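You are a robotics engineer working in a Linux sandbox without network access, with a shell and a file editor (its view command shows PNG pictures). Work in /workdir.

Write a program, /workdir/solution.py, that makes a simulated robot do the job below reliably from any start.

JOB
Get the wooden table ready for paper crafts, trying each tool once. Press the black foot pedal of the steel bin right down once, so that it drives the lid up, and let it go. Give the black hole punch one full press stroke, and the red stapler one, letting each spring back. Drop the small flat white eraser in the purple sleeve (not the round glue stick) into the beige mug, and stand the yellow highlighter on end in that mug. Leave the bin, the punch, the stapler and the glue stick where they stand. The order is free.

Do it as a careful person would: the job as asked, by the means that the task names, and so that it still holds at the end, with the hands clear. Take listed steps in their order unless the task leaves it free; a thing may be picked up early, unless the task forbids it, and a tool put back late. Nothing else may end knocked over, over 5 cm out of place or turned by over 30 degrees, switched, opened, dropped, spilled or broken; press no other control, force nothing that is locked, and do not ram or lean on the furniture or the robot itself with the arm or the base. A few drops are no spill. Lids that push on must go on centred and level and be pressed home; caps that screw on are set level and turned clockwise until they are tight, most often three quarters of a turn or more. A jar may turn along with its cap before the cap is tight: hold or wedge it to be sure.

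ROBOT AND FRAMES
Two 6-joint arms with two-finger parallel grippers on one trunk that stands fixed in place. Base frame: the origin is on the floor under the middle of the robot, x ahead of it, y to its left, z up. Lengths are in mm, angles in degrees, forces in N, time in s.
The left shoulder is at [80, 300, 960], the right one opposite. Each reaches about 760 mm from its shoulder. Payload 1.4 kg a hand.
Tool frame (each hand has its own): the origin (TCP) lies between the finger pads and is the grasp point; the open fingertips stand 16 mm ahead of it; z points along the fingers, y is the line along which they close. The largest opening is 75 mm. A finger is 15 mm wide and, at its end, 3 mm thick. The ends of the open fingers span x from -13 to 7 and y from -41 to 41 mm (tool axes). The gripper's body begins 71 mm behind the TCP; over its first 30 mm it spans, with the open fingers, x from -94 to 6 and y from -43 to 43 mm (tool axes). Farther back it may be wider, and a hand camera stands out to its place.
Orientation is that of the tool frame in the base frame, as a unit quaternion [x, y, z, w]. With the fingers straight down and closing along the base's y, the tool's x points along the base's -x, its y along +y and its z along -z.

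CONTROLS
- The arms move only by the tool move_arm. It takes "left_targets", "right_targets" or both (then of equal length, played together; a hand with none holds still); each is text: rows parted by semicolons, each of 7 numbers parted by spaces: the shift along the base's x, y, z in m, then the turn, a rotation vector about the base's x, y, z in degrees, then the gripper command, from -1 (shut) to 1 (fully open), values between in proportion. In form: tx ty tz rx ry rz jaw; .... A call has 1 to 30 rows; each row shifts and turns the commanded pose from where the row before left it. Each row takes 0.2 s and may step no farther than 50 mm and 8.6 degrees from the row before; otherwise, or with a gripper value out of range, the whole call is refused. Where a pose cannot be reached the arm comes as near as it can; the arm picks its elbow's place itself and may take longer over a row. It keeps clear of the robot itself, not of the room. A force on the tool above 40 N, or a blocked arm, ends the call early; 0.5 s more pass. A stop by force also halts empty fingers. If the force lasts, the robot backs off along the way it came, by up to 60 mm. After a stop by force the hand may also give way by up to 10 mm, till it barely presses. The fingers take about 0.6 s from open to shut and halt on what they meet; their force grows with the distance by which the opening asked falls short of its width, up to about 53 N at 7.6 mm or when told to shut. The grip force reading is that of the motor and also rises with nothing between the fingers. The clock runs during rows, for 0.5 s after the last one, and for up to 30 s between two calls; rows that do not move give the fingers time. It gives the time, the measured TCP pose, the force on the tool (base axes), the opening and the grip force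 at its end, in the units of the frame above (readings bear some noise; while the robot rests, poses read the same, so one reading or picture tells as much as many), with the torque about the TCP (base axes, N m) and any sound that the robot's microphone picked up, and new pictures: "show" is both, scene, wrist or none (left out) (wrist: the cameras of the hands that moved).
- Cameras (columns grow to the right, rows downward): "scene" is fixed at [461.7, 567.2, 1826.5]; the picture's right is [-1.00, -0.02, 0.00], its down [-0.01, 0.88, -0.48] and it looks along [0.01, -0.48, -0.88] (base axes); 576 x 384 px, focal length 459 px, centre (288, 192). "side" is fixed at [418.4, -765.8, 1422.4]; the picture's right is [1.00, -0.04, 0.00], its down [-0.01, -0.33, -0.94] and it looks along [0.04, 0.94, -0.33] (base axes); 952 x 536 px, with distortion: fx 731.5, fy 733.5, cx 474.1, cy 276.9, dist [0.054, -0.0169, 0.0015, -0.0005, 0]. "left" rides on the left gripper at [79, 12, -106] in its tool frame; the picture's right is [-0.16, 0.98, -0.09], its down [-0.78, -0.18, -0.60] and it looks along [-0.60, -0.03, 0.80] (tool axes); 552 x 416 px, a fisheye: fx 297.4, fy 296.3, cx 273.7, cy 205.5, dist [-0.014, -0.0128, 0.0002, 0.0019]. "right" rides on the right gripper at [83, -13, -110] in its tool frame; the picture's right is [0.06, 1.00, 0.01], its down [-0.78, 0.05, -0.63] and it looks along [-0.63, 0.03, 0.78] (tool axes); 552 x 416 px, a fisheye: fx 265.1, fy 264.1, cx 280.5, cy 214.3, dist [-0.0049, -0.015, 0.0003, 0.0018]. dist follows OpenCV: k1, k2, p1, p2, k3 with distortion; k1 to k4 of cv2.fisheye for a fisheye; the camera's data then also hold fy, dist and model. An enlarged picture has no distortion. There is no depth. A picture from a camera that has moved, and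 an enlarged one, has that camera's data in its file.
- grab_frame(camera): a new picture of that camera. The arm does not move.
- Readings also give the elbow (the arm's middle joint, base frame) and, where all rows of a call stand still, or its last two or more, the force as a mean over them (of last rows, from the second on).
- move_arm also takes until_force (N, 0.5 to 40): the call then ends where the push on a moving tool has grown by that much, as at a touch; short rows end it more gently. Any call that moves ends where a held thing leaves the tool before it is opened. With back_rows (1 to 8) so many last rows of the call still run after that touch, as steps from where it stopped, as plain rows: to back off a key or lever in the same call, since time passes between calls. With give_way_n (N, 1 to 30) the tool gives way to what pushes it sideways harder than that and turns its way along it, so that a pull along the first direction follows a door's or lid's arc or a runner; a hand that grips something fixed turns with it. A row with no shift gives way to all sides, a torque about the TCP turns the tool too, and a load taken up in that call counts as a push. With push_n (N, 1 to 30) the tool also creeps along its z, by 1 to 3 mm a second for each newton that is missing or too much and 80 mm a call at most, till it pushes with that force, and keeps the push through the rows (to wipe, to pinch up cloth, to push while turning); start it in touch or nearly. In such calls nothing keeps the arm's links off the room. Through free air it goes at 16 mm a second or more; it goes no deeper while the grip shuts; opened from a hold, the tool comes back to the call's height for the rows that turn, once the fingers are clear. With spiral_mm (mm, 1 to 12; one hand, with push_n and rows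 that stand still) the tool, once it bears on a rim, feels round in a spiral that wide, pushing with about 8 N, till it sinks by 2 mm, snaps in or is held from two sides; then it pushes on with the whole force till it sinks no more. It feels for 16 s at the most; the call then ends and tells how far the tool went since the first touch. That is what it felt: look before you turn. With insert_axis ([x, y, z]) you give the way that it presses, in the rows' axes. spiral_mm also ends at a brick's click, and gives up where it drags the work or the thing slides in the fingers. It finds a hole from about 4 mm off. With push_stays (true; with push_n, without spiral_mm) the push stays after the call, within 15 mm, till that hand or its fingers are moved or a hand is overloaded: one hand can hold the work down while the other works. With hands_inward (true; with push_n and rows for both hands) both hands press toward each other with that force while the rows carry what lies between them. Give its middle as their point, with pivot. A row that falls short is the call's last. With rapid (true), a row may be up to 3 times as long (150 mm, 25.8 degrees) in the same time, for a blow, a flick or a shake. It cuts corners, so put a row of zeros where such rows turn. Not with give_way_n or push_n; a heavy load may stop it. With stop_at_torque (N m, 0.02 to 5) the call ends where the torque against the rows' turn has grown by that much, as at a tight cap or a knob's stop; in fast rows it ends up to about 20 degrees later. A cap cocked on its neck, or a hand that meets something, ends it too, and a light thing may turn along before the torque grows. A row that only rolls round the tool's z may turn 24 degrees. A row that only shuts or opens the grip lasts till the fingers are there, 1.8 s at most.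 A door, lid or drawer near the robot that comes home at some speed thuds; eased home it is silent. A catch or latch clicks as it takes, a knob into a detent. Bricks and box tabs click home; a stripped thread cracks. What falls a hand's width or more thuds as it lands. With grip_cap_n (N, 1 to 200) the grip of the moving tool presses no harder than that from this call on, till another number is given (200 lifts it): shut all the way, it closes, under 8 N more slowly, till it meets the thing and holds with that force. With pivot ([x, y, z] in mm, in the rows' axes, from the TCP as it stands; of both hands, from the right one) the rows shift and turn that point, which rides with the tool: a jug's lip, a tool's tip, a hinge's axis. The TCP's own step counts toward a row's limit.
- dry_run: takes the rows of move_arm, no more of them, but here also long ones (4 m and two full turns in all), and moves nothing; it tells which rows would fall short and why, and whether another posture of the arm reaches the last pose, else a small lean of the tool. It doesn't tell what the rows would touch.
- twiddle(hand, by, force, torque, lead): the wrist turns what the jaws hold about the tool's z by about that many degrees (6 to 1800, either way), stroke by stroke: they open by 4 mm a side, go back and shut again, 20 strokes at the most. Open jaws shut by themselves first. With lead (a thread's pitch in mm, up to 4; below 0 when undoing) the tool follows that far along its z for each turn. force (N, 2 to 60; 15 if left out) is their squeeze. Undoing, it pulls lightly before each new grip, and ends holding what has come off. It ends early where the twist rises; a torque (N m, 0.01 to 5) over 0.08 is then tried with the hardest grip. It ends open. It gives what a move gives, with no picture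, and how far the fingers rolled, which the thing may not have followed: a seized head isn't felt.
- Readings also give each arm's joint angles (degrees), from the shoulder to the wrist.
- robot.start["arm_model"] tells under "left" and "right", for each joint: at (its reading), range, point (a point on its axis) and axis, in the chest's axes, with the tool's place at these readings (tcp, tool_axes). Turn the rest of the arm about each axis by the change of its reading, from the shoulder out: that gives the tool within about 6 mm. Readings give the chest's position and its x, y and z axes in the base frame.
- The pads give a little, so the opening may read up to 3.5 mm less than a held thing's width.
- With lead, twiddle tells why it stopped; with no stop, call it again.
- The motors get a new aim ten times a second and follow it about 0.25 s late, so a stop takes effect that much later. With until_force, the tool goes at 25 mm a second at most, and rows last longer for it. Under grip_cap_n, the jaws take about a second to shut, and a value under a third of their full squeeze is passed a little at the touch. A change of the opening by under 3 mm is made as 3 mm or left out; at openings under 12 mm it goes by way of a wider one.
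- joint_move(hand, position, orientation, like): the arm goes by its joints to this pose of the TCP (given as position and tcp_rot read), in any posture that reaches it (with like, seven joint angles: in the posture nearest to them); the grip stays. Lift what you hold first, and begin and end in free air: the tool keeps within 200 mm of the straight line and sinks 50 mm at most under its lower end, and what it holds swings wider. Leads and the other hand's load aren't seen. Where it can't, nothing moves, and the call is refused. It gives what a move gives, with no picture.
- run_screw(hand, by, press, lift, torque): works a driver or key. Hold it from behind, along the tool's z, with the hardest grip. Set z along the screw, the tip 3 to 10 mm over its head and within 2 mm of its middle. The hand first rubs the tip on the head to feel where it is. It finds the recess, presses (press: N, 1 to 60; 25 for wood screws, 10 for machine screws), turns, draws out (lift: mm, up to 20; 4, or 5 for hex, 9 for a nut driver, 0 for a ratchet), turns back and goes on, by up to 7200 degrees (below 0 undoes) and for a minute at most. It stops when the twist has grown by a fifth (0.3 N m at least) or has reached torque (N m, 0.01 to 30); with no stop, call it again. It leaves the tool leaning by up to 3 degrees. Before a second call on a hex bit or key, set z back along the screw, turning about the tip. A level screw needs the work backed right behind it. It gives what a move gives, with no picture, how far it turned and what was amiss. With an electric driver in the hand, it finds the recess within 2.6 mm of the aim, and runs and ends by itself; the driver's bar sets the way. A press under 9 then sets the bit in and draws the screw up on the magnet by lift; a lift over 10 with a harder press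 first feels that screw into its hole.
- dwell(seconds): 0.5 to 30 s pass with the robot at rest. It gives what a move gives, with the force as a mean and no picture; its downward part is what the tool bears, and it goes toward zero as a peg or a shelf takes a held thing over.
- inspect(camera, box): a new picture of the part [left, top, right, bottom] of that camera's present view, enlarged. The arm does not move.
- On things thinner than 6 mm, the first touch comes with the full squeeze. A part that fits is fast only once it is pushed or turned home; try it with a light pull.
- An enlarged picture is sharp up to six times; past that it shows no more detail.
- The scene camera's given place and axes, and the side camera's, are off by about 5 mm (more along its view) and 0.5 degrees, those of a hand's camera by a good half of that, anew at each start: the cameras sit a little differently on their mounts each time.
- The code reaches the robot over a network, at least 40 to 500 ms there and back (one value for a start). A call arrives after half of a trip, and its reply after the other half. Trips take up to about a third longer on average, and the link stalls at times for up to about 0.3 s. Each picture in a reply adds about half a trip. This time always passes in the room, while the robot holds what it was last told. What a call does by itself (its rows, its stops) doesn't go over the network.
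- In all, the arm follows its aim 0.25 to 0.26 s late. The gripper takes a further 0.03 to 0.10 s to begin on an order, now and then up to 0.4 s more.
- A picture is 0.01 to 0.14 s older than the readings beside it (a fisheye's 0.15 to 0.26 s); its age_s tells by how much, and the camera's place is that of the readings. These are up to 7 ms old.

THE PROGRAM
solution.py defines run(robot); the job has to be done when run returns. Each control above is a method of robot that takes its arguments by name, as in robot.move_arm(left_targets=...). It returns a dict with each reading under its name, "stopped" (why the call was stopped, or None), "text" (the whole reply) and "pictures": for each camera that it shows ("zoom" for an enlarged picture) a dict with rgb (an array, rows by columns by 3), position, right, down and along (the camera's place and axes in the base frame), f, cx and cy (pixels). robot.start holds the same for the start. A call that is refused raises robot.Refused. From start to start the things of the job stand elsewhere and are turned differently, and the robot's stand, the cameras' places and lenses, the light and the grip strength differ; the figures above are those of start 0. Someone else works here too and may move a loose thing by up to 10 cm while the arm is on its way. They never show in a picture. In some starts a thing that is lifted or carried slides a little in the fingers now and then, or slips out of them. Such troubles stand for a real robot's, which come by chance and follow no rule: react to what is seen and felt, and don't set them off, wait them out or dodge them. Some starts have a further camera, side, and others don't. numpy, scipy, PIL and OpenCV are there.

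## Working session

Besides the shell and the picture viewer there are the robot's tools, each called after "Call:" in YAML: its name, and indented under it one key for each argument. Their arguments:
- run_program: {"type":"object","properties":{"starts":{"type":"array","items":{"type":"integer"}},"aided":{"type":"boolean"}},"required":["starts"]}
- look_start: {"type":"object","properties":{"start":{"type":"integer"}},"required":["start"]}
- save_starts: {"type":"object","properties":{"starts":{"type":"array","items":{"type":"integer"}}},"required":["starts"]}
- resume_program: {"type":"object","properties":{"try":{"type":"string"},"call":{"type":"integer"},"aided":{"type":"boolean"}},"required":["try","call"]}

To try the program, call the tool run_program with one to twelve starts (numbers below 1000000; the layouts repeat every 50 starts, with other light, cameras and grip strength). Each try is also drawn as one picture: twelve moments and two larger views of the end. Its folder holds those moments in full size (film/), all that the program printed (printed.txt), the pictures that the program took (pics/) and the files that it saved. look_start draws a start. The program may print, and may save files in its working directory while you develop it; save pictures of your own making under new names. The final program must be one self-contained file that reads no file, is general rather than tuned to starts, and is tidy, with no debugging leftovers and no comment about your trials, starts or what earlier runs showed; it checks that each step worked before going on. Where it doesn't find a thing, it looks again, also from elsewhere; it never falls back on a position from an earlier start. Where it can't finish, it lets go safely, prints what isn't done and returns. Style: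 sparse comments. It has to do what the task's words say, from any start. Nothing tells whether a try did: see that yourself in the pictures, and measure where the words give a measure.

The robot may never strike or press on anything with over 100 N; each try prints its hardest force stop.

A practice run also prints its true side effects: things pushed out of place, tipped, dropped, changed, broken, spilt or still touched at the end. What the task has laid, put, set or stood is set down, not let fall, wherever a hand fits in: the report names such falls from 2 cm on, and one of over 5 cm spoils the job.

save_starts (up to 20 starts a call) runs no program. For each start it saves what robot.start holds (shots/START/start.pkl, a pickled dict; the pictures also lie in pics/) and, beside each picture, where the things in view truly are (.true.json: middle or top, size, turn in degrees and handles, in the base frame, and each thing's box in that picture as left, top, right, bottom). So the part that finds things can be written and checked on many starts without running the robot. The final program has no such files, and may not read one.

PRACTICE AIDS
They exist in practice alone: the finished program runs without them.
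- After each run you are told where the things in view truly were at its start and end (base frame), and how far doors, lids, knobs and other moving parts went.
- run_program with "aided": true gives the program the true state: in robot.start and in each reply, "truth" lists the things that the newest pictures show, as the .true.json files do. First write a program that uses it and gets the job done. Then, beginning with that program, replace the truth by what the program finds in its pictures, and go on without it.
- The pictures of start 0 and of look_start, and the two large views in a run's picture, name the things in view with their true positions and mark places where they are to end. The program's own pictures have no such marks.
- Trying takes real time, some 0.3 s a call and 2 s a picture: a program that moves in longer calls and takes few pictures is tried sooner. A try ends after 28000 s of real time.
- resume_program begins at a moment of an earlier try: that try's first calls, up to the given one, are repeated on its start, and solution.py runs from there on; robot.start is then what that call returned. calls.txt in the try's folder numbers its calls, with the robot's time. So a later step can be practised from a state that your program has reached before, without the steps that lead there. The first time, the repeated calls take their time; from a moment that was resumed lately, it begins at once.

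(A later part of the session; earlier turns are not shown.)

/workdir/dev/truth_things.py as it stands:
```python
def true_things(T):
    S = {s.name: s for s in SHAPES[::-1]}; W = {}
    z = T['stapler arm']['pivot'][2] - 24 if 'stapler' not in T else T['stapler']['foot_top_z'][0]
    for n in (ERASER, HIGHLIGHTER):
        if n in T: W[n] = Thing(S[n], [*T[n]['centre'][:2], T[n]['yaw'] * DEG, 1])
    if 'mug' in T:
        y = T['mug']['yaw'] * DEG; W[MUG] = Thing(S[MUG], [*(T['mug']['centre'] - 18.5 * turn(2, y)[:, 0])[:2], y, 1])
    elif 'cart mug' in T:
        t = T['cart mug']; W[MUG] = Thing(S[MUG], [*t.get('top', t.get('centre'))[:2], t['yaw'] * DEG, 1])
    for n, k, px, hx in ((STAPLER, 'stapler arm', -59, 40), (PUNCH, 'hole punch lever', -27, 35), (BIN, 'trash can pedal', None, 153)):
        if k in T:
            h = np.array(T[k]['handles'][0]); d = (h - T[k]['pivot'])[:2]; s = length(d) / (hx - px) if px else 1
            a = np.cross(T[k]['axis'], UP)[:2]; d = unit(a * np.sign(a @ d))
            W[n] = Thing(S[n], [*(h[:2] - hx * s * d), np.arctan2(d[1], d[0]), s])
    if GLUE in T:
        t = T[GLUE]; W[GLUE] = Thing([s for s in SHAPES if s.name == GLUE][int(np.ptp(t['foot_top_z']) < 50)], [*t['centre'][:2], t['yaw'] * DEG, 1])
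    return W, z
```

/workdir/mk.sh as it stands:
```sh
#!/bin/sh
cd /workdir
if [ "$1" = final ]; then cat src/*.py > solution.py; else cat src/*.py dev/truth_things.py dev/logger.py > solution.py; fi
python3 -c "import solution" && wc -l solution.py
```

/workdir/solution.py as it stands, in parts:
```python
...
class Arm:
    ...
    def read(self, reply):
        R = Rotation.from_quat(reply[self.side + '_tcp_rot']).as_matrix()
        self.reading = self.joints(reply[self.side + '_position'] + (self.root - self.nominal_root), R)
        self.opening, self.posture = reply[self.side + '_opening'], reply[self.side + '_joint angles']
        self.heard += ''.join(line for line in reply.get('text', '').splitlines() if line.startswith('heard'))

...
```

```bash
cd /workdir; ./mk.sh final; awk 'length>120' solution.py; wc -l solution.py; python -c "import ast;ast.parse(open('solution.py').read())"; python -m pyflakes solution.py 2>&1 | head; grep -n "open(\|pickle\|truth\|imwrite\|save" solution.py; cp solution.py /tmp/final_v7.py; rm -rf /tmp/src_v7; cp -r src /tmp/src_v7; sed -n 1,385p solution.py
```

```text
1513 solution.py
1513 solution.py
python3.13: No module named pyflakes
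"""Press the pedal, the punch and the stapler, and put the eraser and the highlighter into the mug.

Outlines of simple solid models are matched to all pictures in one least-squares fit, which gives the
things' places, the table's height and the errors of the cameras and joints together. Units: mm, rad, N.
"""
import itertools
from collections import namedtuple

import cv2
import numpy as np
from scipy.linalg import block_diag
from scipy.spatial import ConvexHull
from scipy.spatial.transform import Rotation

UP = np.array([0., 0., 1.])
DEG = np.pi / 180


class Trouble(Exception):
    """A step did not work."""


def turn(axis, angle):
    angle = np.asarray(angle, float)
    i, j = (axis + 1) % 3, (axis + 2) % 3
    R = np.zeros(angle.shape + (3, 3))
    R[..., axis, axis] = 1
    R[..., i, i] = R[..., j, j] = np.cos(angle)
    R[..., j, i] = np.sin(angle)
    R[..., i, j] = -np.sin(angle)
    return R


def angle_between(A, B):
    return np.arccos(np.clip(((A * B).sum((-1, -2)) - 1) / 2, -1, 1))


def length(v):
    return np.sqrt(np.square(v).sum(-1))


def unit(v):
    return v / (length(v)[..., None] + 1e-12)


def grid(*axes):
    return np.stack(np.meshgrid(*axes, indexing='ij'), -1).reshape(-1, len(axes)).astype(float)


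def disc_grid(radius, step):
    axis = step * np.arange(-int(radius / step), int(radius / step) + 1)
    points = grid(axis, axis)
    return points[length(points) <= radius]


class Block(namedtuple('Block', 'x y yaw a b corner top wall bottom', defaults=[0, 0])):
    """An upright prism with rounded corners, or a tube if it has a wall."""

    def footprint(self):
        return self._replace(top=1e4, wall=0, bottom=0)

    def gap(self, points):
        dx, dy = points[..., 0] - self.x, points[..., 1] - self.y
        u = np.abs(dx * np.cos(self.yaw) + dy * np.sin(self.yaw)) - self.a + self.corner
        v = np.abs(dy * np.cos(self.yaw) - dx * np.sin(self.yaw)) - self.b + self.corner
        side = corner_distance(u, v) - self.corner
        if self.wall:
            side = np.maximum(side, -side - self.wall)
        return corner_distance(side, np.maximum(points[..., 2] - self.top, self.bottom - points[..., 2]))


def corner_distance(u, v):
    return np.sqrt(np.maximum(u, 0) ** 2 + np.maximum(v, 0) ** 2) + np.minimum(np.maximum(u, v), 0)


# Shapes: the origin lies on the table; x points to the handle, the pedal or the free end.

def slab(x0, x1, half, z0, z1, corner=0.):
    arc = np.linspace(0, np.pi / 2, min(10, int(corner / 3) + 1))
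    rim = np.c_[(x1 - x0) / 2 - corner * (1 - np.cos(arc)), half - corner * (1 - np.sin(arc))]
    return np.array([((x0 + x1) / 2 + i * x, j * y, z) for x, y in rim for i, j, z in grid((-1, 1), (-1, 1), (z0, z1))])


def drum(radius, z0, z1):
    return slab(-radius, radius, radius, z0, z1, radius)


def rod(x0, x1, radius, height):
    return drum(radius, x0, x1)[:, ::-1] + height * UP


def mirrored(*corners):
    return np.r_[corners, np.multiply(corners, [1, -1, 1])]


class Part:
    """A convex piece of one colour."""

    def __init__(self, colour, corners, wall=0):
        self.colour, self.corners, self.wall = colour, corners, wall
        self.planes = np.unique(ConvexHull(corners).equations.round(4), axis=0)
        self.middle, self.half = (corners.min(0) + corners.max(0)) / 2, np.ptp(corners, axis=0) / 2
        self.rounding = (self.half[:2].sum() - np.abs(corners - self.middle)[:, :2].sum(1).max()) / (2 - 2 ** .5)


class Shape:
    """The first part is the one that must be seen; the spots are patches of colour to search for."""

    def __init__(self, name, spots, *parts, size_error=.01, faintest=.6):
        self.name, self.spots, self.parts, self.size_error, self.faintest = name, spots, parts, size_error, faintest
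        self.radius = max(length(part.corners[:, :2]).max() for part in parts)


Spot = namedtuple('Spot', 'colour x z width ring slim', defaults=[0, False])
Size = namedtuple('Size', 'length width height')

ERASER, HIGHLIGHTER, MUG, STAPLER, PUNCH, BIN = 'eraser', 'highlighter', 'mug', 'stapler', 'hole punch', 'bin'
GLUE, NAPKINS = 'glue stick', 'napkin holder'
MUG_RIM, MUG_FLOOR = 100, 5
SIZES = {ERASER: Size(62, 22, 12), HIGHLIGHTER: Size(122, 17, 17)}
SHAPES = [
    Shape(STAPLER, [Spot('red', 0, 46, 50)],
          Part('red', mirrored((67, 9, 44.5), (67, 9, 55.5), (60, 17, 47), (58, 16, 55), (50, 8, 60.5), (10, 18, 52),
                               (10, 10, 59), (-30, 10, 52.5), (-66, 17, 28), (-68, 17, 37), (-71, 8, 41),
                               (-71, 10, 25))),
          Part('dark', slab(-74.5, 73.5, 18, 1, 7, 10)), Part('dark', slab(-68, -40, 11.5, 9, 25)), size_error=.04),
    Shape(HIGHLIGHTER, [Spot('yellow', 4, 9, 42, slim=True)],
          Part('yellow', rod(-52, 60, 8.5, 8.5)), Part('pale', rod(-61, -52, 7.9, 8.5))),
    Shape(ERASER, [Spot('purple', -11, 7, 20)],
          Part('purple', slab(-28, 7, 11, 0, 11.8)), Part('cream', slab(7, 30.5, 10.6, 0, 11.3)),
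          Part(None, slab(-32, -28, 12.5, -1.5, 13))),
    Shape(ERASER, [Spot('purple', -11, 7, 20)],
          Part('purple', slab(-28, 7, 5.9, 0, 22)), Part('cream', slab(7, 30.5, 5.6, .4, 21.6)),
          Part(None, slab(-32, -28, 7.4, -1.5, 23))),
    Shape(MUG, [Spot('pale', 0, MUG_RIM, 40)],
          Part('pale', drum(49.5, MUG_RIM, MUG_RIM + 1), wall=5), Part('cream', drum(50, 3, MUG_RIM), wall=5),
          Part('cream', slab(75.5, 86, 4.5, 30, 78)), Part('cream', slab(50, 77, 4.5, 78, 85)),
          Part('cream', slab(50, 77, 4.5, 24, 30))),
    Shape(BIN, [Spot('dark', 0, 12, 9, 124), Spot('dark', 152, 42, 28)],
          Part('dark', slab(126, 174, 46, 35, 44, 12)), Part('dark', drum(124.5, 0, 24)),
          Part(None, drum(122, 24, 375)), Part(None, slab(110, 146, 35, 345, 370)), faintest=.44),
    Shape(PUNCH, [Spot('dark', 0, 32, 55)],
          Part('dark', mirrored((44, 48, 62.5), (43, 48.5, 69), (21.5, 51, 62.5), (-5, 50.5, 53), (-32, 48.5, 36.5),
                                (-30.5, 49, 35))),
          Part('dark', slab(-49, 48.5, 53, 1, 15, 8)), Part('dark', slab(-40.5, -10, 47.5, 15, 35)), size_error=.04),
    Shape(GLUE, [Spot('purple', 0, 78, 20)],
          Part('purple', drum(12, 61, 97)), Part('cream', drum(12.5, 0, 58)), size_error=.05),
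    Shape(GLUE, [Spot('purple', 30, 12, 20)],
          Part('purple', rod(12, 48, 12, 12.5)), Part('cream', rod(-49, 10, 12.5, 12.5)), size_error=.05),
    Shape(NAPKINS, [Spot('pale', 0, 90, 70)], Part('pale', slab(-80, 80, 27, 0, 178, 9)), size_error=.05),
]
OPEN_FINGER = np.array([(7.2, 37.5, 14.2), (7.2, 38.7, 14.2), (-6.1, 37.5, 14.2),
                        (7.2, 37.5, -30), (7.2, 50.3, -30), (-37.6, 37.5, -30)])
OPEN_FINGERS = Shape('fingers', [Spot('dark', 0, 0, 0)],
                     Part('dark', OPEN_FINGER), Part('dark', OPEN_FINGER * [1, -1, 1]))


def shape_of(name):
    return next(shape for shape in SHAPES if shape.name == name)


# Arms. The joints are azimuth, shoulder, elbow, and the wrist's pitch, yaw and roll.

UPPER_ARM, FOREARM, WRIST = 264., np.array([245., 0., 60.]), 74.
WRIST_IN_TOOL = np.array([-44., 0., -166.3])
TOOL_AXES = turn(1, np.pi / 2)
TIP = np.array([0., 0., 16.])
WIDEST, FINGER_WIDTH = 75, 13
STIFFNESS = np.array([80., 80., 80., 10., 10., 10.]) * 1000
LOWEST = np.array([-140, -60, 22, -88, -88, -118]) * DEG
HIGHEST = np.array([140, 118, 175, 88, 88, 118]) * DEG
PARKED = np.array([0, -35, 120, 55, 0, 0]) * DEG
TRUNK = [Block(0, 0, 0, 130, 410, 0, 910), Block(-60, 0, 0, 60, 60, 60, 2000)]

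# The hand as balls (x, y, z, radius) in the tool frame; a finger's y counts from its pad.
FINGER = np.array([(-1, 2, 11, 5), (0, 3, 1, 7), (-11, 3, 0, 7), (-2, 5, -12, 9), (-20, 4, -12, 9), (-3, 8, -25, 11),
                   (-18, 7, -25, 10), (-33, 6, -26, 10), (-5, 13, -39, 14), (-26, 12, -39, 13), (-45, 9, -40, 12),
                   (-7, 18, -55, 17), (-32, 17, -55, 16), (-57, 14, -55, 15), (-80, 12, -68, 14)], float)
PALM = np.r_[grid((-10, -44, -78), (-28, 0, 28), [-76], [17]), grid([-44], [0], (-95, -130, -165), [33])]
NOTHING = np.zeros((0, 4))


class Arm:
    """Poses and joint angles are true ones: what is read, plus the offsets that the pictures reveal."""

    def __init__(self, robot, side):
        self.robot, self.side = robot, side
        self.root = self.nominal_root = np.array([60., 300. if side == 'left' else -300., 960.])
        self.offsets = np.zeros(6)
        self.load, self.heard = NOTHING, ''
        self.read(robot.start)
        self.command, self.jaws = self.reading, self.opening
        p, R = self.pose(self.reading)
        self.camera = (robot.start['pictures'][side]['position'] - p) @ R
        self.bracket = np.array([(*self.camera + [7, 0, -9] + t * ([-20, 0, -125] - self.camera), radius)
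                                 for t, radius in ((0, 17), (.25, 10), (.5, 10), (.75, 10))])

    @property
    def q(self):
        return self.reading + self.offsets

    @property
    def aim(self):
        return self.command + self.offsets

    def links(self, q):
        A = turn(2, q[..., 0])
        shoulder = self.root + 20 * A[..., 0]
        elbow = shoulder + UPPER_ARM * (A @ turn(1, q[..., 1]))[..., 2]
        B = A @ turn(1, q[..., 1] + q[..., 2] - np.pi / 2)
        knuckle = elbow + B @ FOREARM
        C = B @ turn(1, q[..., 3])
        wrist = knuckle + WRIST * C[..., 0]
        R = C @ turn(2, q[..., 4]) @ turn(0, q[..., 5]) @ TOOL_AXES
        return wrist - R @ WRIST_IN_TOOL, R, [wrist + 65 * C[..., 2], *np.linspace(knuckle, elbow, 5)]

    def pose(self, q):
        return self.links(q)[:2]

    def joints(self, p, R, least_bend=0):
        wrist = p + R @ WRIST_IN_TOOL - self.root
        azimuth = np.arctan2(wrist[..., 1], wrist[..., 0])
        M = turn(2, -azimuth) @ R @ TOOL_AXES.T
        pitch = np.arctan2(-M[..., 2, 0], M[..., 0, 0])
        yaw = np.arcsin(np.clip(M[..., 1, 0], -1, 1))
        roll = np.arctan2(-M[..., 1, 2], M[..., 1, 1])
        r = length(wrist[..., :2]) - 20 - WRIST * np.cos(pitch)
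        z = wrist[..., 2] + WRIST * np.sin(pitch)
        fore = length(FOREARM)
        stretch = (r * r + z * z - UPPER_ARM ** 2 - fore ** 2) / (2 * UPPER_ARM * fore)
        bend = np.arccos(np.clip(stretch, -1, np.cos(least_bend)))
        shoulder = np.arctan2(r, z) - np.arctan2(fore * np.sin(bend), UPPER_ARM + fore * np.cos(bend))
        elbow = bend + np.arctan2(FOREARM[2], FOREARM[0])
        return np.stack([azimuth, shoulder, elbow, pitch - shoulder - elbow + np.pi / 2, yaw, roll], -1)

    def nearest_joints(self, p, R):
        return np.clip(self.joints(p, R, 9 * DEG), LOWEST + self.offsets, HIGHEST + self.offsets)

    def strained(self, q, force):
        """The aim at which the joints' springs press the fingertips with this force."""
        here, beside = (p + R @ TIP for p, R in (self.pose(q[..., None, :] + d * np.eye(6)) for d in (0, 1e-4)))
        return q + (beside - here) / 1e-4 @ force / STIFFNESS

    def slack(self, q):
        return np.minimum(q - self.offsets - LOWEST, HIGHEST + self.offsets - q).min(-1) / DEG

    def orientations(self, point):
        azimuth = np.arctan2(point[1] - self.root[1], point[0] - self.root[0])
        pitch, yaw, roll = grid(range(0, 101, 5), range(-60, 61, 10), range(-120, 121, 15)).T * DEG
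        return turn(2, azimuth) @ turn(1, pitch) @ turn(2, yaw) @ turn(0, roll) @ TOOL_AXES

    def balls(self, q, opening, load=NOTHING):
        finger = FINGER + [0, opening / 2, 0, 0]
        hand = np.r_[finger, finger * [1, -1, 1, 1], PALM, self.bracket, load]
        p, R, forearm = self.links(q)
        centres = np.concatenate([p[..., None, :] + hand[:, :3] @ R.swapaxes(-1, -2), np.stack(forearm, -2)], -2)
        return centres, np.r_[hand[:, 3], [48] * len(forearm)]

    def room(self, q, blocks, opening, load=NOTHING, touched=()):
        """The least gap to the blocks; toward the fingertips, less of a gap to the touched ones is enough."""
        centres, radii = self.balls(q, opening, load)
        grace = np.maximum(20 - length(centres - centres[..., :1, :]) / 6, 0)
        grace[..., len(FINGER):2 * len(FINGER)] = grace[..., :len(FINGER)]
        gaps = np.full(centres.shape[:-1], np.inf)
        for block, extra in [(block, 0) for block in blocks] + [(block, grace) for block in touched]:
            gaps = np.minimum(gaps, block.gap(centres) + extra)
        return (gaps - radii).min(-1)

    def awkwardness(self, ways, blocks, opening, load=NOTHING, touched=()):
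        """A cost for each way (stations by ways by joints), infinite where it is out of reach or too tight."""
        slack = self.slack(ways).min(0)
        cost = 2 * np.maximum(10 - slack, 0) + 3 * np.abs(ways[-1, :, 4:]).sum(1)
        cost[slack < 2] = np.inf
        able = np.isfinite(cost)
        if able.any():
            room = self.room(ways[:, able], blocks, opening, load, touched).min(0)
            cost[able] += np.where(room > -4, np.maximum(20 - room, 0) ** 2 / 4 + 40 * np.maximum(2 - room, 0), np.inf)
        return cost

    def read(self, reply):
        R = Rotation.from_quat(reply[self.side + '_tcp_rot']).as_matrix()
        self.reading = self.joints(reply[self.side + '_position'] + (self.root - self.nominal_root), R)
        self.opening, self.posture = reply[self.side + '_opening'], reply[self.side + '_joint angles']
        self.heard += ''.join(line for line in reply.get('text', '').splitlines() if line.startswith('heard'))

    def rest(self, seconds):
        self.read(self.robot.dwell(seconds=seconds))

    def drive(self, stations, step, **options):
        """Moves the aim through these joint angles, by at most so many mm a row; tells why if it halts."""
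        commands = [self.command]
        for station in stations:
            way = np.linspace(commands[-1], station - self.offsets, 600)
            p, R = self.pose(way)
            effort = np.maximum(length(np.diff(p, axis=0)) / step, angle_between(R[1:], R[:-1]) / (step * .19 * DEG))
            effort = np.r_[0, np.cumsum(effort + 1e-9)]
            commands += list(way[np.searchsorted(effort, np.linspace(0, effort[-1], int(effort[-1]) + 2)[1:])])
        p, R = self.pose(np.array(commands))
        turns = Rotation.from_matrix(R[1:] @ R[:-1].swapaxes(1, 2)).as_rotvec() / DEG
        rows = [' '.join(f'{v:.6f}' for v in (*shift / 1000, *twist, min(2 * self.jaws / WIDEST - 1, 1)))
                for shift, twist in zip(np.diff(p, axis=0), turns)]
        for first in range(0, len(rows), 30):
            reply = self.robot.move_arm(**{self.side + '_targets': '; '.join(rows[first:first + 30])}, **options)
            self.read(reply)
            if reply['stopped'] or 'out of reach' in reply['text']:
                self.command = self.reading
                return reply['stopped'] or 'fell short of its aim'
            self.command = commands[min(first + 30, len(rows))]
        return None

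    def follow(self, *stations, step=40, **options):
        halt = self.drive(stations, step, **options)
        if halt:
            self.get_clear()
            raise Trouble(f'the {self.side} arm {halt}')

    def get_clear(self):
        """Rises after a halt. Rows are relative, so only a move to an absolute pose makes the aim known again."""
        way = self.line(50 * UP, 15)
        self.drive(way, 15)
        p, R = self.pose(way[-1] - self.offsets)
        reply = self.robot.joint_move(hand=self.side, position=(p - self.root + self.nominal_root).tolist(),
                                      orientation=Rotation.from_matrix(R).as_quat().tolist(), like=self.posture)
        self.read(reply)
        self.command = self.reading if reply['stopped'] else way[-1] - self.offsets

    def line(self, by, step):
        p, R = self.pose(self.aim)
        return self.nearest_joints(np.linspace(p, p + by, int(length(by) / (.9 * step)) + 2)[1:], R)

    def shift(self, by, step=15):
        self.follow(*self.line(by, step), step=step)

    def slide_to(self, goal, step=15):
        """Goes straight to the goal, making up for the present lag behind the aim."""
        self.shift(goal - self.pose(self.q)[0], step)

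    def sink_to(self, goal, most=10):
        """Goes to a goal below, and aims up to so much deeper while the tool stays above it."""
        self.slide_to(goal, 10)
        for _ in range(3):
            miss = goal - self.pose(self.q)[0]
            miss = np.clip(miss, [-4, -4, -most], [4, 4, 0])
            if length(miss) < 1.5:
                break
            most += miss[2]
            self.shift(miss, 6)

    def grip(self, opening, **options):
        self.jaws = opening
        self.follow(self.aim, self.aim, **options)

    def travel(self, goal, blocks):
        """Goes through free air, by way of two more postures if the direct way is too tight."""
        ends, opening, random = np.array([self.aim, goal]), max(self.jaws, self.opening), np.random.default_rng(0)
        places, rooms = self.pose(ends)[0], self.room(ends, blocks, opening, self.load)

        def free(a, b, margin):
            way = np.linspace(a, b, 36)
            needed = (rooms - 2 + length(self.pose(way)[0][..., None, :] - places) / 8).min(-1)
            return (self.room(way, blocks, opening, self.load) >= np.minimum(needed, margin)).all(0)

        def exits(end, margin):
            drawn_in, onward = (PARKED - end) * [0, 1, 1, 1, .5, 0], ends.mean(0) - end
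            steps = random.uniform(size=(200, 2)) @ [drawn_in, onward] + random.normal(0, .25, (200, 6))
            q = end + np.linspace(0, 1, 200)[:, None] ** .7 * steps
            return q[(self.slack(q) >= min(2, self.slack(end))) & free(end, q, margin)]

        if free(*ends, 25):
            return self.follow(goal)
        for margin in (25, 12, 5):
            routes = np.array(list(itertools.product(ends[:1], exits(ends[0], margin), exits(goal, margin), [goal])))
            spans = length(np.diff(routes, axis=1)) + length(np.diff(self.pose(routes)[0], axis=1)) / 150
            thinned = (np.linspace(0, 1, 1200) ** 2 * (len(routes) - 1)).astype(int)
            for batch in np.split(routes[np.argsort(spans.sum(1))[thinned]], 20):
                usable = batch[free(batch[:, 1], batch[:, 2], margin)]
                if len(usable):
                    return self.follow(*usable[0, 1:])
        raise Trouble(f'the {self.side} arm has no free way')


# Pictures.

COLOURS = ['red', 'purple', 'yellow', 'dark', 'cream', 'pale', 'dusky']
CIRCLE = turn(2, np.arange(0, 360, 20) * DEG)[:, 0]
```

```bash
cd /workdir; sed -n 385,895p solution.py
```

```text
CIRCLE = turn(2, np.arange(0, 360, 20) * DEG)[:, 0]
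Outline = namedtuple('Outline', 'points normals colours parts')


def colour_maps(rgb):
    """How much of each colour a pixel has, scaled so that a thing stands out from the wood by 1 or more."""
    r, g, b = np.moveaxis(cv2.GaussianBlur(rgb.astype(np.float32), (0, 0), .7), 2, 0)
    light = np.maximum(np.maximum(r, g), b) + 40
    return np.vstack([np.clip(((r - g - .7 * abs(g - b)) / light - .12) / .16, 0, 3),
                      np.clip((np.minimum(b - g, 2.5 * (r - g)) / light - .02) / .16, 0, 3),
                      np.clip((g - b - abs(r - g)) / (light + 100) / .09, 0, 3),
                      -np.log(np.maximum(r + abs(r - b), 25) + 30) / .27,
                      (np.log(g + 30) + 20 * (g - .6 * r - .4 * b) / (g + 50)) / .55,
                      (2 * b - r) / (light + 20) / .12,
                      (np.log(.6 * b + .4 * r + 15) - 1.2 * np.log(g + 15)) / .24])


def sample(image, pixels):
    return cv2.remap(image, pixels.astype(np.float32), None, cv2.INTER_LINEAR, borderValue=np.nan)


def axes_across(ray):
    first = unit(np.cross(ray, [.001, .002, 1]))
    return np.array([first, np.cross(unit(ray), first)])


def pierces(part, eye, points, beyond, grown):
    """Whether the rays from the eye to the points, lengthened by the factor beyond, meet the part."""
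    rate = (points - eye) @ part.planes[:, :3].T + 1e-9
    crossing = (grown - part.planes[:, :3] @ eye - part.planes[:, 3]) / rate
    return np.where(rate < 0, crossing, 0).max(1) < np.where(rate > 0, crossing, beyond).min(1)


class View:
    """A picture with its camera. Pictures from one place share a station."""

    def __init__(self, picture, station):
        self.station = station
        self.maps = colour_maps(picture['rgb'])
        self.height, self.width = picture['rgb'].shape[:2]
        self.focal = np.array([picture['f'], picture.get('fy', picture['f'])])
        self.centre = np.array([picture['cx'], picture['cy']]) - .5
        self.fisheye, self.dist = picture.get('model') == 'fisheye', picture.get('dist', np.zeros(5))
        self.eye = np.array(picture['position'], float)
        self.axes = Rotation.from_matrix(np.c_[picture['right'], picture['down'], picture['along']]).as_matrix()
        self.blind = np.full((self.height, self.width), np.nan, np.float32)
        self.blind[2:-2, 2:-2] = 0
        if self.fisheye:
            rows, columns = np.indices(self.blind.shape)
            self.blind[np.hypot(columns - self.centre[0], rows - self.centre[1]) > .99 * self.focal[0]] = np.nan

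    def project(self, points):
        x, y, z = np.moveaxis((points - self.eye) @ self.axes, -1, 0)
        if self.fisheye:
            r = np.hypot(x, y) + 1e-9
            angle = np.arctan2(r, z)
            gain = angle / r * np.polyval([*self.dist[::-1], 1], np.minimum(angle, 1.3) ** 2)
            return np.stack([x * gain, y * gain], -1) * self.focal + self.centre
        k1, k2, p1, p2, k3 = self.dist
        x, y = x / np.maximum(z, 20), y / np.maximum(z, 20)
        r = np.minimum(x * x + y * y, 1.5)
        gain = np.polyval([k3, k2, k1, 1], r) + 2 * (p1 * y + p2 * x)
        return np.stack([x * gain + p2 * r, y * gain + p1 * r], -1) * self.focal + self.centre

    def grain(self, point):
        """A pixel's width at this point."""
        return length(point - self.eye) / self.focal[0]

    def blot(self, mask, loop):
        cv2.fillPoly(mask, [np.clip(self.project(loop), -1e4, 1e4).round().astype(np.int32)], np.nan)

    def hide_balls(self, centres, radii):
        for centre, radius in zip(centres, radii):
            ray = centre - self.eye
            if ray @ self.axes[:, 2] > radius + 25:
                self.blot(self.blind, centre + (radius + 4 + length(ray) / 70) * CIRCLE[:, :2] @ axes_across(ray))

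    def rim(self, corners, spacing):
        """Points along the outline of a convex body as seen from here, and their outward normals."""
        middle, rays = corners.mean(0), corners - self.eye
        ahead = middle - self.eye
        flat = rays @ axes_across(ahead).T / np.maximum(rays @ ahead / (ahead @ ahead), .05)[:, None]
        loop = cv2.convexHull(flat.astype(np.float32), returnPoints=False).ravel()
        loop = np.r_[loop, loop[0]]
        way = np.r_[0, np.cumsum(length(np.diff(flat[loop], axis=0)))]
        share, side = np.modf(np.interp(np.arange(spacing / 2, way[-1], spacing), way, np.arange(len(way))))
        start, end = corners[loop[side.astype(int)]], corners[loop[side.astype(int) + 1]]
        points = start + share[:, None] * (end - start)
        normals = unit(np.cross(end - start, points - self.eye))
        return points, normals * np.sign(((points - middle) * normals).sum(1))[:, None]

    def outline(self, shape, origin, axes, spacing=4):
        """The rims of a shape's parts, less what other parts hide or continue in the same colour."""
        inverse = np.linalg.inv(axes).T
        eye, pieces = (self.eye - origin) @ inverse, []
        for number, part in enumerate(shape.parts):
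            if not part.colour:
                continue
            points, normals = self.rim(origin + part.corners @ axes.T, spacing)
            shown = np.ones(len(points), bool)
            for other in shape.parts:
                if other is not part and other.colour == part.colour:
                    shown &= ~pierces(other, eye, (points + 1.5 * normals - origin) @ inverse, 9, 0)
                elif other is not part:
                    shown &= ~pierces(other, eye, (points - origin) @ inverse, 1, -1)
            count = shown.sum()
            pieces.append((points[shown], normals[shown], np.full(count, COLOURS.index(part.colour)),
                           np.full(count, number)))
        return Outline(*map(np.concatenate, zip(*pieces)))

    def colour(self, colours, pixels, blind):
        return sample(self.maps, pixels + np.multiply.outer(colours, [0, self.height])) + sample(blind, pixels)

    def contrast(self, outline, blind, width, shifts=np.zeros((1, 2))):
        """For each shift in pixels and each point of the outline: 1 at a clear edge, 0 at none, NaN if unseen."""
        if not len(outline.points):
            return np.zeros((len(shifts), 0))
        width = max(width, 1.6 * self.grain(outline.points[0]))
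        pixels = (self.project(outline.points + d * outline.normals) for d in (-width, width))
        inner, outer = (self.colour(outline.colours, side + shifts[:, None], blind) for side in pixels)
        return np.clip(inner - outer, -.3, 1)

    def slide(self, outline, blind, reach, width):
        """The evidence for the outline where it fits best within reach, and the shift in pixels to there."""
        if not len(outline.points):
            return 0., np.zeros(2)
        grain = self.grain(outline.points[0])
        shifts = disc_grid(reach, max(width, 1.2 * grain))
        evidence = np.nansum(self.contrast(outline, blind, width, shifts / grain) - .35, 1)
        best = np.argmax(evidence - .15 * np.abs(evidence) * (length(shifts) / reach) ** 2)
        return evidence[best], shifts[best] / grain

    def edges(self, outline, blind, shift, reach):
        """How far outside each point the picture's edge lies, and how strong it is."""
        grain = self.grain(outline.points[0])
        step = max(grain, 1) / 4
        across = np.arange(-int(2 * reach / step) - 5, int(2 * reach / step) + 6) * step
        pixels = self.project(outline.points + across[:, None, None] * outline.normals) + shift
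        profile = self.colour(outline.colours, pixels, blind)
        fall = np.nan_to_num(profile[:-10] - profile[10:]) * np.exp(-(across[5:-5, None] / reach) ** 2 / 4)
        peak = np.maximum(fall - .7 * fall.max(0), 0) + 1e-9
        return across[5:-5] @ peak / peak.sum(0), np.clip(fall.max(0), 0, 1) * np.isfinite(profile[len(across) // 2])

    def displaced(self, points, shift):
        """The points, moved across their rays so that they show so many pixels farther."""
        across = axes_across(points.mean(0) - self.eye)
        slopes = self.project(points[:, None] + across) - self.project(points)[:, None]
        return points + (shift @ np.linalg.inv(slopes)) @ across


# What is known of the table and the things on it.

WORK_AREA = np.stack(np.meshgrid(np.arange(-150., 1150, 4), np.arange(-1100., 1100, 4), indexing='ij'), -1)
JOINT_ERROR = np.array([.4, .5, .5, 2.2, 2, 2]) * DEG
IN_SHADE = {ERASER: COLOURS.index('dusky'), HIGHLIGHTER: COLOURS.index('yellow')}
Sighting = namedtuple('Sighting', 'view thing points planes weights noise')


def mount_error(shift, degrees):
    return np.diag([shift, shift, 2.2 * shift] + [degrees * DEG] * 3)


def arm_error(arm):
    """The errors of the joints and the root, which nearly cancel at the TCP in the resting posture."""
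    p = arm.pose(arm.reading + np.eye(7, 6) * JOINT_ERROR)[0]
    return np.block([[np.diag(JOINT_ERROR), np.zeros((6, 3))], [(p[6] - p[:6]).T, 2.5 * np.eye(3)]])


def twisted(p, R, twist):
    return p + R @ twist[:3], R @ cv2.Rodrigues(twist[3:])[0]


def grade(contrast):
    """What share of an outline shows, and how well that share matches."""
    shown = np.isfinite(contrast).sum()
    return shown / max(len(contrast), 20), np.nansum(contrast) / max(shown, 1)


class Thing:
    """A shape with its place: x, y, yaw and scale."""

    def __init__(self, shape, place):
        self.shape, self.place, self.columns = shape, np.array(place, float), None

    def frame(self, table):
        return np.r_[self.place[:2], table], turn(2, self.place[2]) * self.place[3]

    def point(self, table, x=0., z=0.):
        origin, axes = self.frame(table)
        return origin + axes @ [x, 0, z]

    def corners(self, table):
        origin, axes = self.frame(table)
        return [origin + part.corners @ axes.T for part in self.shape.parts]

    def blocks(self, table):
        yaw, scale = self.place[2:]
        return [Block(*self.point(table, part.middle[0])[:2], yaw, *scale * part.half[:2], scale * part.rounding,
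                      table + scale * part.corners[:, 2].max(), part.wall, table + scale * part.corners[:, 2].min())
                for part in self.shape.parts]


class Fingers(Thing):
    """The open fingers, in the tool frame."""

    def __init__(self):
        super().__init__(OPEN_FINGERS, [0, 0, 0, 1])

    def frame(self, table):
        return np.zeros(3), np.eye(3)


class Scene:
    def __init__(self, arms):
        self.arms = arms
        self.state, self.prior, self.firmness, self.covariance = np.zeros(0), np.zeros(0), *np.zeros((2, 0, 0))
        self.table_column = self.unknown(np.diag([30]), 900)
        self.arm_columns = {arm: self.unknown(arm_error(arm)) for arm in arms}
        self.mount_columns = {arm.side: self.unknown(mount_error(1.7, .25)) for arm in arms}
        self.mount_columns.update({camera: self.unknown(mount_error(3.5, .4)) for camera in ('scene', 'side')})
        self.things, self.views, self.sightings, self.on_table = {}, [], [], []

    @property
    def table(self):
        return self.state[0]

    def unknown(self, errors, guess=0.):
        guess, covariance = guess + np.zeros(len(errors)), errors @ errors.T
        self.state, self.prior = np.r_[self.state, guess], np.r_[self.prior, guess]
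        self.firmness = block_diag(self.firmness, np.linalg.inv(covariance))
        self.covariance = block_diag(self.covariance, covariance)
        return np.arange(len(self.state) - len(errors), len(self.state))

    def table_block(self):
        return Block(0, 0, 0, 5000, 5000, 0, self.table)

    def blocks(self, but=None):
        return [block for name, thing in self.things.items() if name != but for block in thing.blocks(self.table)]

    def forget_views(self):
        for view in self.views:
            view.maps = view.blind = None
        self.views = []

    def add_view(self, camera, picture):
        arm = next((arm for arm in self.arms if arm.side == camera), None)
        view = View(picture, (camera, *np.round(picture['position'] / 40)))
        view.arm, view.columns, view.mount = arm, self.mount_columns[camera], (view.eye, view.axes)
        if arm:
            p, R = arm.pose(arm.reading)
            view.reading, view.mount = arm.reading, ((view.eye + arm.root - arm.nominal_root - p) @ R, R.T @ view.axes)
            view.columns = np.r_[view.columns, self.unknown(mount_error(1, .15)), self.arm_columns[arm]]
            if arm.opening > WIDEST - 1:
                self.calibrate(camera, picture, view.mount)
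        self.place_camera(view)
        for arm in self.arms:
            view.hide_balls(*arm.balls(arm.q, arm.opening))
        self.views.append(view)
        return view

    def calibrate(self, camera, picture, mount):
        """Learns how a hand's camera sits on its mount from where the open fingers show."""
        view = View(picture, None)
        view.arm, view.columns, view.mount = None, self.mount_columns[camera], mount
        self.place_camera(view)
        self.fit([view], [Fingers()])
        view.maps = view.blind = None

    def place_camera(self, view):
        """Sets the camera's pose from the state, and its shift and turn for a change in each unknown."""
        values = self.state[view.columns]
        if view.arm:
            p, R = view.arm.pose(view.reading + values[12:18] + 1e-5 * np.eye(7, 6))
            eye, axes = twisted(*view.mount, values[:6] + values[6:12])
            eyes, view.axes = p + R @ eye + values[18:] + view.arm.nominal_root - view.arm.root, R[-1] @ axes
            view.eye = eyes[-1]
            by_mount = block_diag(view.axes, view.axes)
            by_joints = np.c_[eyes[:6] - view.eye, Rotation.from_matrix(R[:6] @ R[-1].T).as_rotvec()].T / 1e-5
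            view.slopes = np.c_[by_mount, by_mount, by_joints, np.eye(6, 3)]
        else:
            view.eye, view.axes = twisted(*view.mount, values)
            view.slopes = block_diag(view.axes, view.axes)

    def set_state(self, state):
        self.state = state
        for arm, columns in self.arm_columns.items():
            arm.offsets, arm.root = state[columns[:6]], arm.nominal_root + state[columns[6:]]
        for view in {*self.views, *(sighting.view for sighting in self.sightings)}:
            self.place_camera(view)
        for thing in {sighting.thing for sighting in self.sightings if sighting.thing.columns is not None}:
            thing.place = state[thing.columns]

    def misfit(self, view, thing, points, normals):
        """The points' distances from planes through the eye, their slopes, and the unknowns these belong to."""
        rays, arms = points - view.eye, points - thing.point(self.table)
        by_table = normals @ (thing.point(1) - thing.point(0))
        slopes = np.c_[by_table, np.c_[-normals, np.cross(normals, rays)] @ view.slopes]
        columns = np.r_[self.table_column, view.columns]
        if thing.columns is not None:
            slopes = np.c_[slopes, normals[:, :2], np.cross(arms, normals)[:, 2], (arms * normals).sum(1)]
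            columns = np.r_[columns, thing.columns]
        return (rays * normals).sum(1), slopes, columns

    def solve(self, patience):
        for outlier in patience:
            matrix, pull = self.firmness.copy(), self.firmness @ (self.prior - self.state)
            for view, thing, points, planes, weights, noise in self.sightings:
                origin, axes = thing.frame(self.table)
                misfit, slopes, columns = self.misfit(view, thing, origin + points @ axes.T, planes @ view.axes.T)
                weighted = slopes.T * weights / (noise ** 2 + (misfit / outlier) ** 2)
                matrix[np.ix_(columns, columns)] += weighted @ slopes
                pull[columns] -= weighted @ misfit
            self.covariance = np.linalg.inv(matrix)
            self.set_state(self.state + self.covariance @ pull)

    def doubt(self, view, thing):
        """How far from where it is expected the thing may show in this view."""
        point = thing.point(self.table)
        _, slopes, columns = self.misfit(view, thing, np.array([point, point]), axes_across(point - view.eye))
        return min(45, 3 + 2.5 * np.sqrt(np.trace(slopes @ self.covariance[np.ix_(columns, columns)] @ slopes.T)))

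    def mask(self, view, but, within=np.inf, colour=''):
        """The view's mask, with the other things that stand within this distance and all parts of this colour."""
        blind = view.blind.copy()
        for name, thing in self.things.items():
            for part, corners in zip(thing.shape.parts, thing.corners(self.table)):
                if name != but and (length(thing.place[:2] - view.eye[:2]) < within or part.colour == colour):
                    points, normals = view.rim(corners, 6)
                    view.blot(blind, points + 3 * normals)
        return blind

    def blind_to(self, view, thing):
        """A thing's edges show neither behind another thing nor against its own colour."""
        if thing.shape is OPEN_FINGERS:
            return view.blind
        return self.mask(view, thing.shape.name, length(thing.place[:2] - view.eye[:2]), thing.shape.parts[0].colour)

    def in_view(self, view, thing):
        point = thing.point(self.table, z=thing.shape.spots[0].z)
        if thing.shape.name == MUG and unit(view.eye - point)[2] < .2:
            return False
        margin, pixel = thing.shape.radius / view.grain(point), view.project(point)
        return (pixel > -margin).all() and (pixel < [view.width + margin, view.height + margin]).all()

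    def sight(self, view, thing, search):
        """Measures the thing's edges in this view, after a search nearby if asked."""
        self.sightings = [s for s in self.sightings if s.view is not view or s.thing is not thing]
        if not self.in_view(view, thing):
            return
        origin, axes = thing.frame(self.table)
        outline, blind, grain = view.outline(thing.shape, origin, axes), self.blind_to(view, thing), view.grain(origin)
        shift = view.slide(outline, blind, self.doubt(view, thing), 3)[1] if search else np.zeros(2)
        share, match = grade(view.contrast(outline, blind, 3, shift[None])[0])
        if share > .25 and match > .45:
            outward, strength = view.edges(outline, blind, shift, (2.5 if search else 1.2) + grain / 2)
            rays = unit(view.displaced(outline.points + outward[:, None] * outline.normals, shift) - view.eye)
            planes = unit(outline.normals - rays * (rays * outline.normals).sum(1)[:, None]) @ view.axes
            weights = strength ** 2 * min(.25, 12 / (strength ** 2).sum())
            points = (outline.points - origin) @ np.linalg.inv(axes).T
            self.sightings.append(Sighting(view, thing, points, planes, weights, .6 + .4 * grain))

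    def fit(self, views, things):
        for search, patience in ((True, (30, 6, 2)), (True, (6, 2)), (False, (2, 1.5))):
            for view, thing in itertools.product(views, things):
                self.sight(view, thing, search)
            self.solve(patience)

    def verdict(self, view, thing, reach=0):
        """Whether the view shows the thing in its place, or within reach of it: yes 1, no -1, can't tell 0."""
        if not self.in_view(view, thing):
            return 0
        outline, blind = view.outline(thing.shape, *thing.frame(self.table)), self.blind_to(view, thing)
        shift = view.slide(outline, blind, reach, 2)[1] if reach else np.zeros(2)
        contrast = view.contrast(outline, blind, 3, shift[None])[0]
        share, match = grade(contrast[outline.parts == 0])
        overall = grade(contrast)[1]
        there = share > .35 and match > thing.shape.faintest and overall > max(.5, 1.1 - match)
        return int(there) - int(share > .6 and max(match, overall) < .4)

    def votes(self, name, reach=0):
        return sum(self.verdict(view, self.things[name], reach) for view in self.views)

    def mouth(self, view):
        """The view's mask for what shows through the mug's mouth."""
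        outside = np.zeros_like(view.blind)
        view.blot(outside, self.things[MUG].point(self.table, z=MUG_RIM) + 43 * CIRCLE)
        return np.where(np.isnan(outside), view.blind, np.float32(np.nan))

    def shows_in_mug(self, view, name):
        colour = np.split(view.maps, len(COLOURS))[IN_SHADE[name]][np.isfinite(self.mouth(view))]
        grain = view.grain(self.things[MUG].point(self.table, z=MUG_RIM / 2))
        return len(colour) > 0 and (colour > np.median(colour) + .95).sum() * grain ** 2 > 60

    def on_mug_floor(self, view, name):
        """Where the thing lies or stands in the mug, as a block about the mug's middle."""
        floor, blind, fits = self.things[MUG].point(self.table, z=MUG_FLOOR), self.mouth(view), []
        half, faces = np.array(SIZES[name]) / 2, [*turn(1, [0, -90 * DEG, 90 * DEG]), turn(0, 90 * DEG)]
        for yaw, face in itertools.product(np.arange(0, 360, 10) * DEG, faces):
            axes, (a, b, rise) = turn(2, yaw) @ face, abs(face) @ half
            outline = view.outline(shape_of(name), floor + rise * UP - half[2] * axes[:, 2], axes)
            outline.colours[outline.parts == 0] = IN_SHADE[name]
            evidence, shift = view.slide(outline, blind, 44 - a / 1.5, 2)
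            ray = view.displaced(floor + rise * UP[None], shift)[0] - view.eye
            middle = view.eye + ray * (floor[2] + rise - view.eye[2]) / ray[2] - floor
            overhang = length(abs(middle @ turn(2, yaw))[:2] + [a, b]) - 46
            fits.append((evidence - 2 * max(overhang, 0), Block(*middle[:2], yaw, a, b, 0, MUG_RIM, 0, -MUG_RIM)))
        return max(fits)[1]

    def in_hand(self, arm, hold):
        """The hold that fits the views best, if the thing has swung or clearly slid between the fingers."""
        (p, R), size = arm.pose(arm.q), SIZES[hold.name]

        def outline(view, swing, slide, flip):
            changed = hold.changed(swing * DEG, slide)
            axes = R @ turn(1, -changed.angle) @ turn(2, flip * DEG)
            return view.outline(shape_of(hold.name), p + R @ changed.middle - size.height / 2 * axes[:, 2], axes)

        def fits(*change):
            return [view.slide(outline(view, *change), view.blind, 3 if view.arm else 6, 2) for view in self.views]

        def match(shifts, *change):
            return sum(np.nansum(view.contrast(outline(view, *change), view.blind, 2, shift[None]) - .35)
                       for view, shift in zip(self.views, shifts))

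        swing, slide, flip, slides = 0, 0, 0, grid(range(-96, 49, 3), (0, 180))
        for swings in (np.arange(-39, 40, 3), np.arange(-3, 3.1, 1.5)):
            swing = max(swing + swings, key=lambda s: sum(fit[0] for fit in fits(s, slide, flip)) - abs(s) / 10)
            shifts = [shift for _, shift in fits(swing, slide, flip)]
            slide, flip = max(slides, key=lambda s: match(shifts, swing, *s) - abs(s[0]) ** .5 / 2)
        return hold.changed(swing * DEG, slide if abs(slide) > 12 else 0)

    def places(self, shape, spot, count):
        """Where on the table the views agree best that this spot of colour lies."""
        points = np.dstack([WORK_AREA, np.full(WORK_AREA.shape[:2], self.table + spot.z)])
        span = np.arange(-int(spot.ring / 4 + spot.width), int(spot.ring / 4 + spot.width) + 1) * 4.
        off = (np.hypot(*np.meshgrid(span, span)) - spot.ring) / spot.width
        kernels = [kernel / kernel.sum() for kernel in (np.exp(-off ** 2), np.exp(-off ** 2 / 4))]
        votes = np.zeros(points.shape[:2], np.float32)
        for view in self.views:
            colour = view.colour(COLOURS.index(spot.colour), view.project(points), self.mask(view, shape.name))
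            layers = np.dstack([np.nan_to_num(colour), np.isfinite(colour)]).astype(np.float32)
            if spot.slim:
                broad = cv2.morphologyEx(np.nan_to_num(colour, nan=9), cv2.MORPH_OPEN, np.ones((11, 11)))
                layers[..., 0] = np.maximum(layers[..., 0] - broad, 0)
            inner, outer = (cv2.filter2D(layers, -1, kernel) for kernel in kernels)
            excess = np.maximum(inner[..., 0] - inner[..., 1] * outer[..., 0] / np.maximum(outer[..., 1], .01), 0)
            votes += excess / (excess + .5)
        votes[np.min([length(WORK_AREA - arm.root[:2]) for arm in self.arms], 0) > 1000] = 0
        for block in TRUNK + self.blocks(but=shape.name):
            votes[block.footprint().gap(points) < 10 + spot.ring] = 0
        peaks = np.flatnonzero((votes == cv2.dilate(votes, np.ones((15, 15)))) & (votes > .01))
        return list(WORK_AREA.reshape(-1, 2)[peaks[np.argsort(-votes.flat[peaks])[:count]]])

    def guess(self, shape, spot, place):
        """The evidence for the shape with its spot near this place, and the thing turned as fits best."""
        unturned = Thing(shape, [*place, 0, 1])
        views = [(view, self.blind_to(view, unturned), 8 + spot.width / 4 + self.doubt(view, unturned))
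                 for view in self.views if self.in_view(view, unturned)]

        def evidence(yaw, width):
            thing = Thing(shape, [*place - spot.x * turn(2, yaw)[:2, 0], yaw, 1])
            outlines = (view.outline(shape, *thing.frame(self.table), 7) for view, _, _ in views)
            return sum(max(view.slide(outline, blind, reach, width)[0], 0)
                       for outline, (view, blind, reach) in zip(outlines, views)), thing

        step = min(14 / shape.radius, 20 * DEG)
        coarse = sorted(np.arange(0, 2 * np.pi, step), key=lambda yaw: -evidence(yaw, 5)[0])[:4]
        return max((evidence(yaw + change * step, 3) for yaw in coarse for change in (-1 / 3, 0, 1 / 3)),
                   key=lambda pair: pair[0])

    def adopt(self, thing):
        """Fits a guessed thing to the views, and keeps it if it stands free and shows from two stations."""
        thing.columns = self.unknown(np.diag([12, 12, .15, thing.shape.size_error]), thing.place)
        before = self.state, self.covariance, self.sightings
        self.fit(self.views, [thing])
        verdicts = [verdict for _, verdict in {(view.station, self.verdict(view, thing)) for view in self.views}]
        free = all(block.footprint().gap(thing.point(self.table)) > 5 for block in self.blocks(but=thing.shape.name))
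        if free and verdicts.count(1) > 1 and sum(verdicts) > 0:
            self.things[thing.shape.name] = thing
            self.on_table += thing.corners(self.table)
            return True
        state, self.covariance, self.sightings = before
        self.set_state(state)
        return False

    def leads(self, name, count):
        """Shapes, spots and places to try for a thing, the likeliest first."""
        shapes = {spot: shape for shape in SHAPES if shape.name == name for spot in shape.spots}
        ranked = [(rank, shape, spot, place) for spot, shape in shapes.items()
                  for rank, place in enumerate(self.places(shape, spot, count))]
        return [lead[1:] for lead in sorted(ranked, key=lambda lead: lead[0])]

    def find(self, name):
        for shape, spot, place in self.leads(name, 3):
            rivals = [other for other in SHAPES
                      if other is not shape and other.spots[0].colour == spot.colour == 'purple']
            guesses = [self.guess(shape, spot, place)] + [self.guess(other, other.spots[0], place) for other in rivals]
            thing = max(guesses, key=lambda pair: pair[0])[1]
            if thing.shape.name == name and self.adopt(thing):
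                return True
        return False


# Choosing how the hands go about each step.

Lever = namedtuple('Lever', 'spots z stroke drift slopes leeway sound')
LEVERS = {BIN: Lever(grid([152], (0, -24, 24)), 44, 27, 2, (0, -.11), (12, 14), 'click'),
          PUNCH: Lever(grid([32], (0, -18, 18, -34, 34)), 67, 17, 8, (.14, 0), (11, 11), 'thud'),
          STAPLER: Lever([(33, 0)], 60, 15, 4, (0, 0), (11, 8), 'thud')}
PRESS_FORCE = 26
GRASP_PLAY = 28
```

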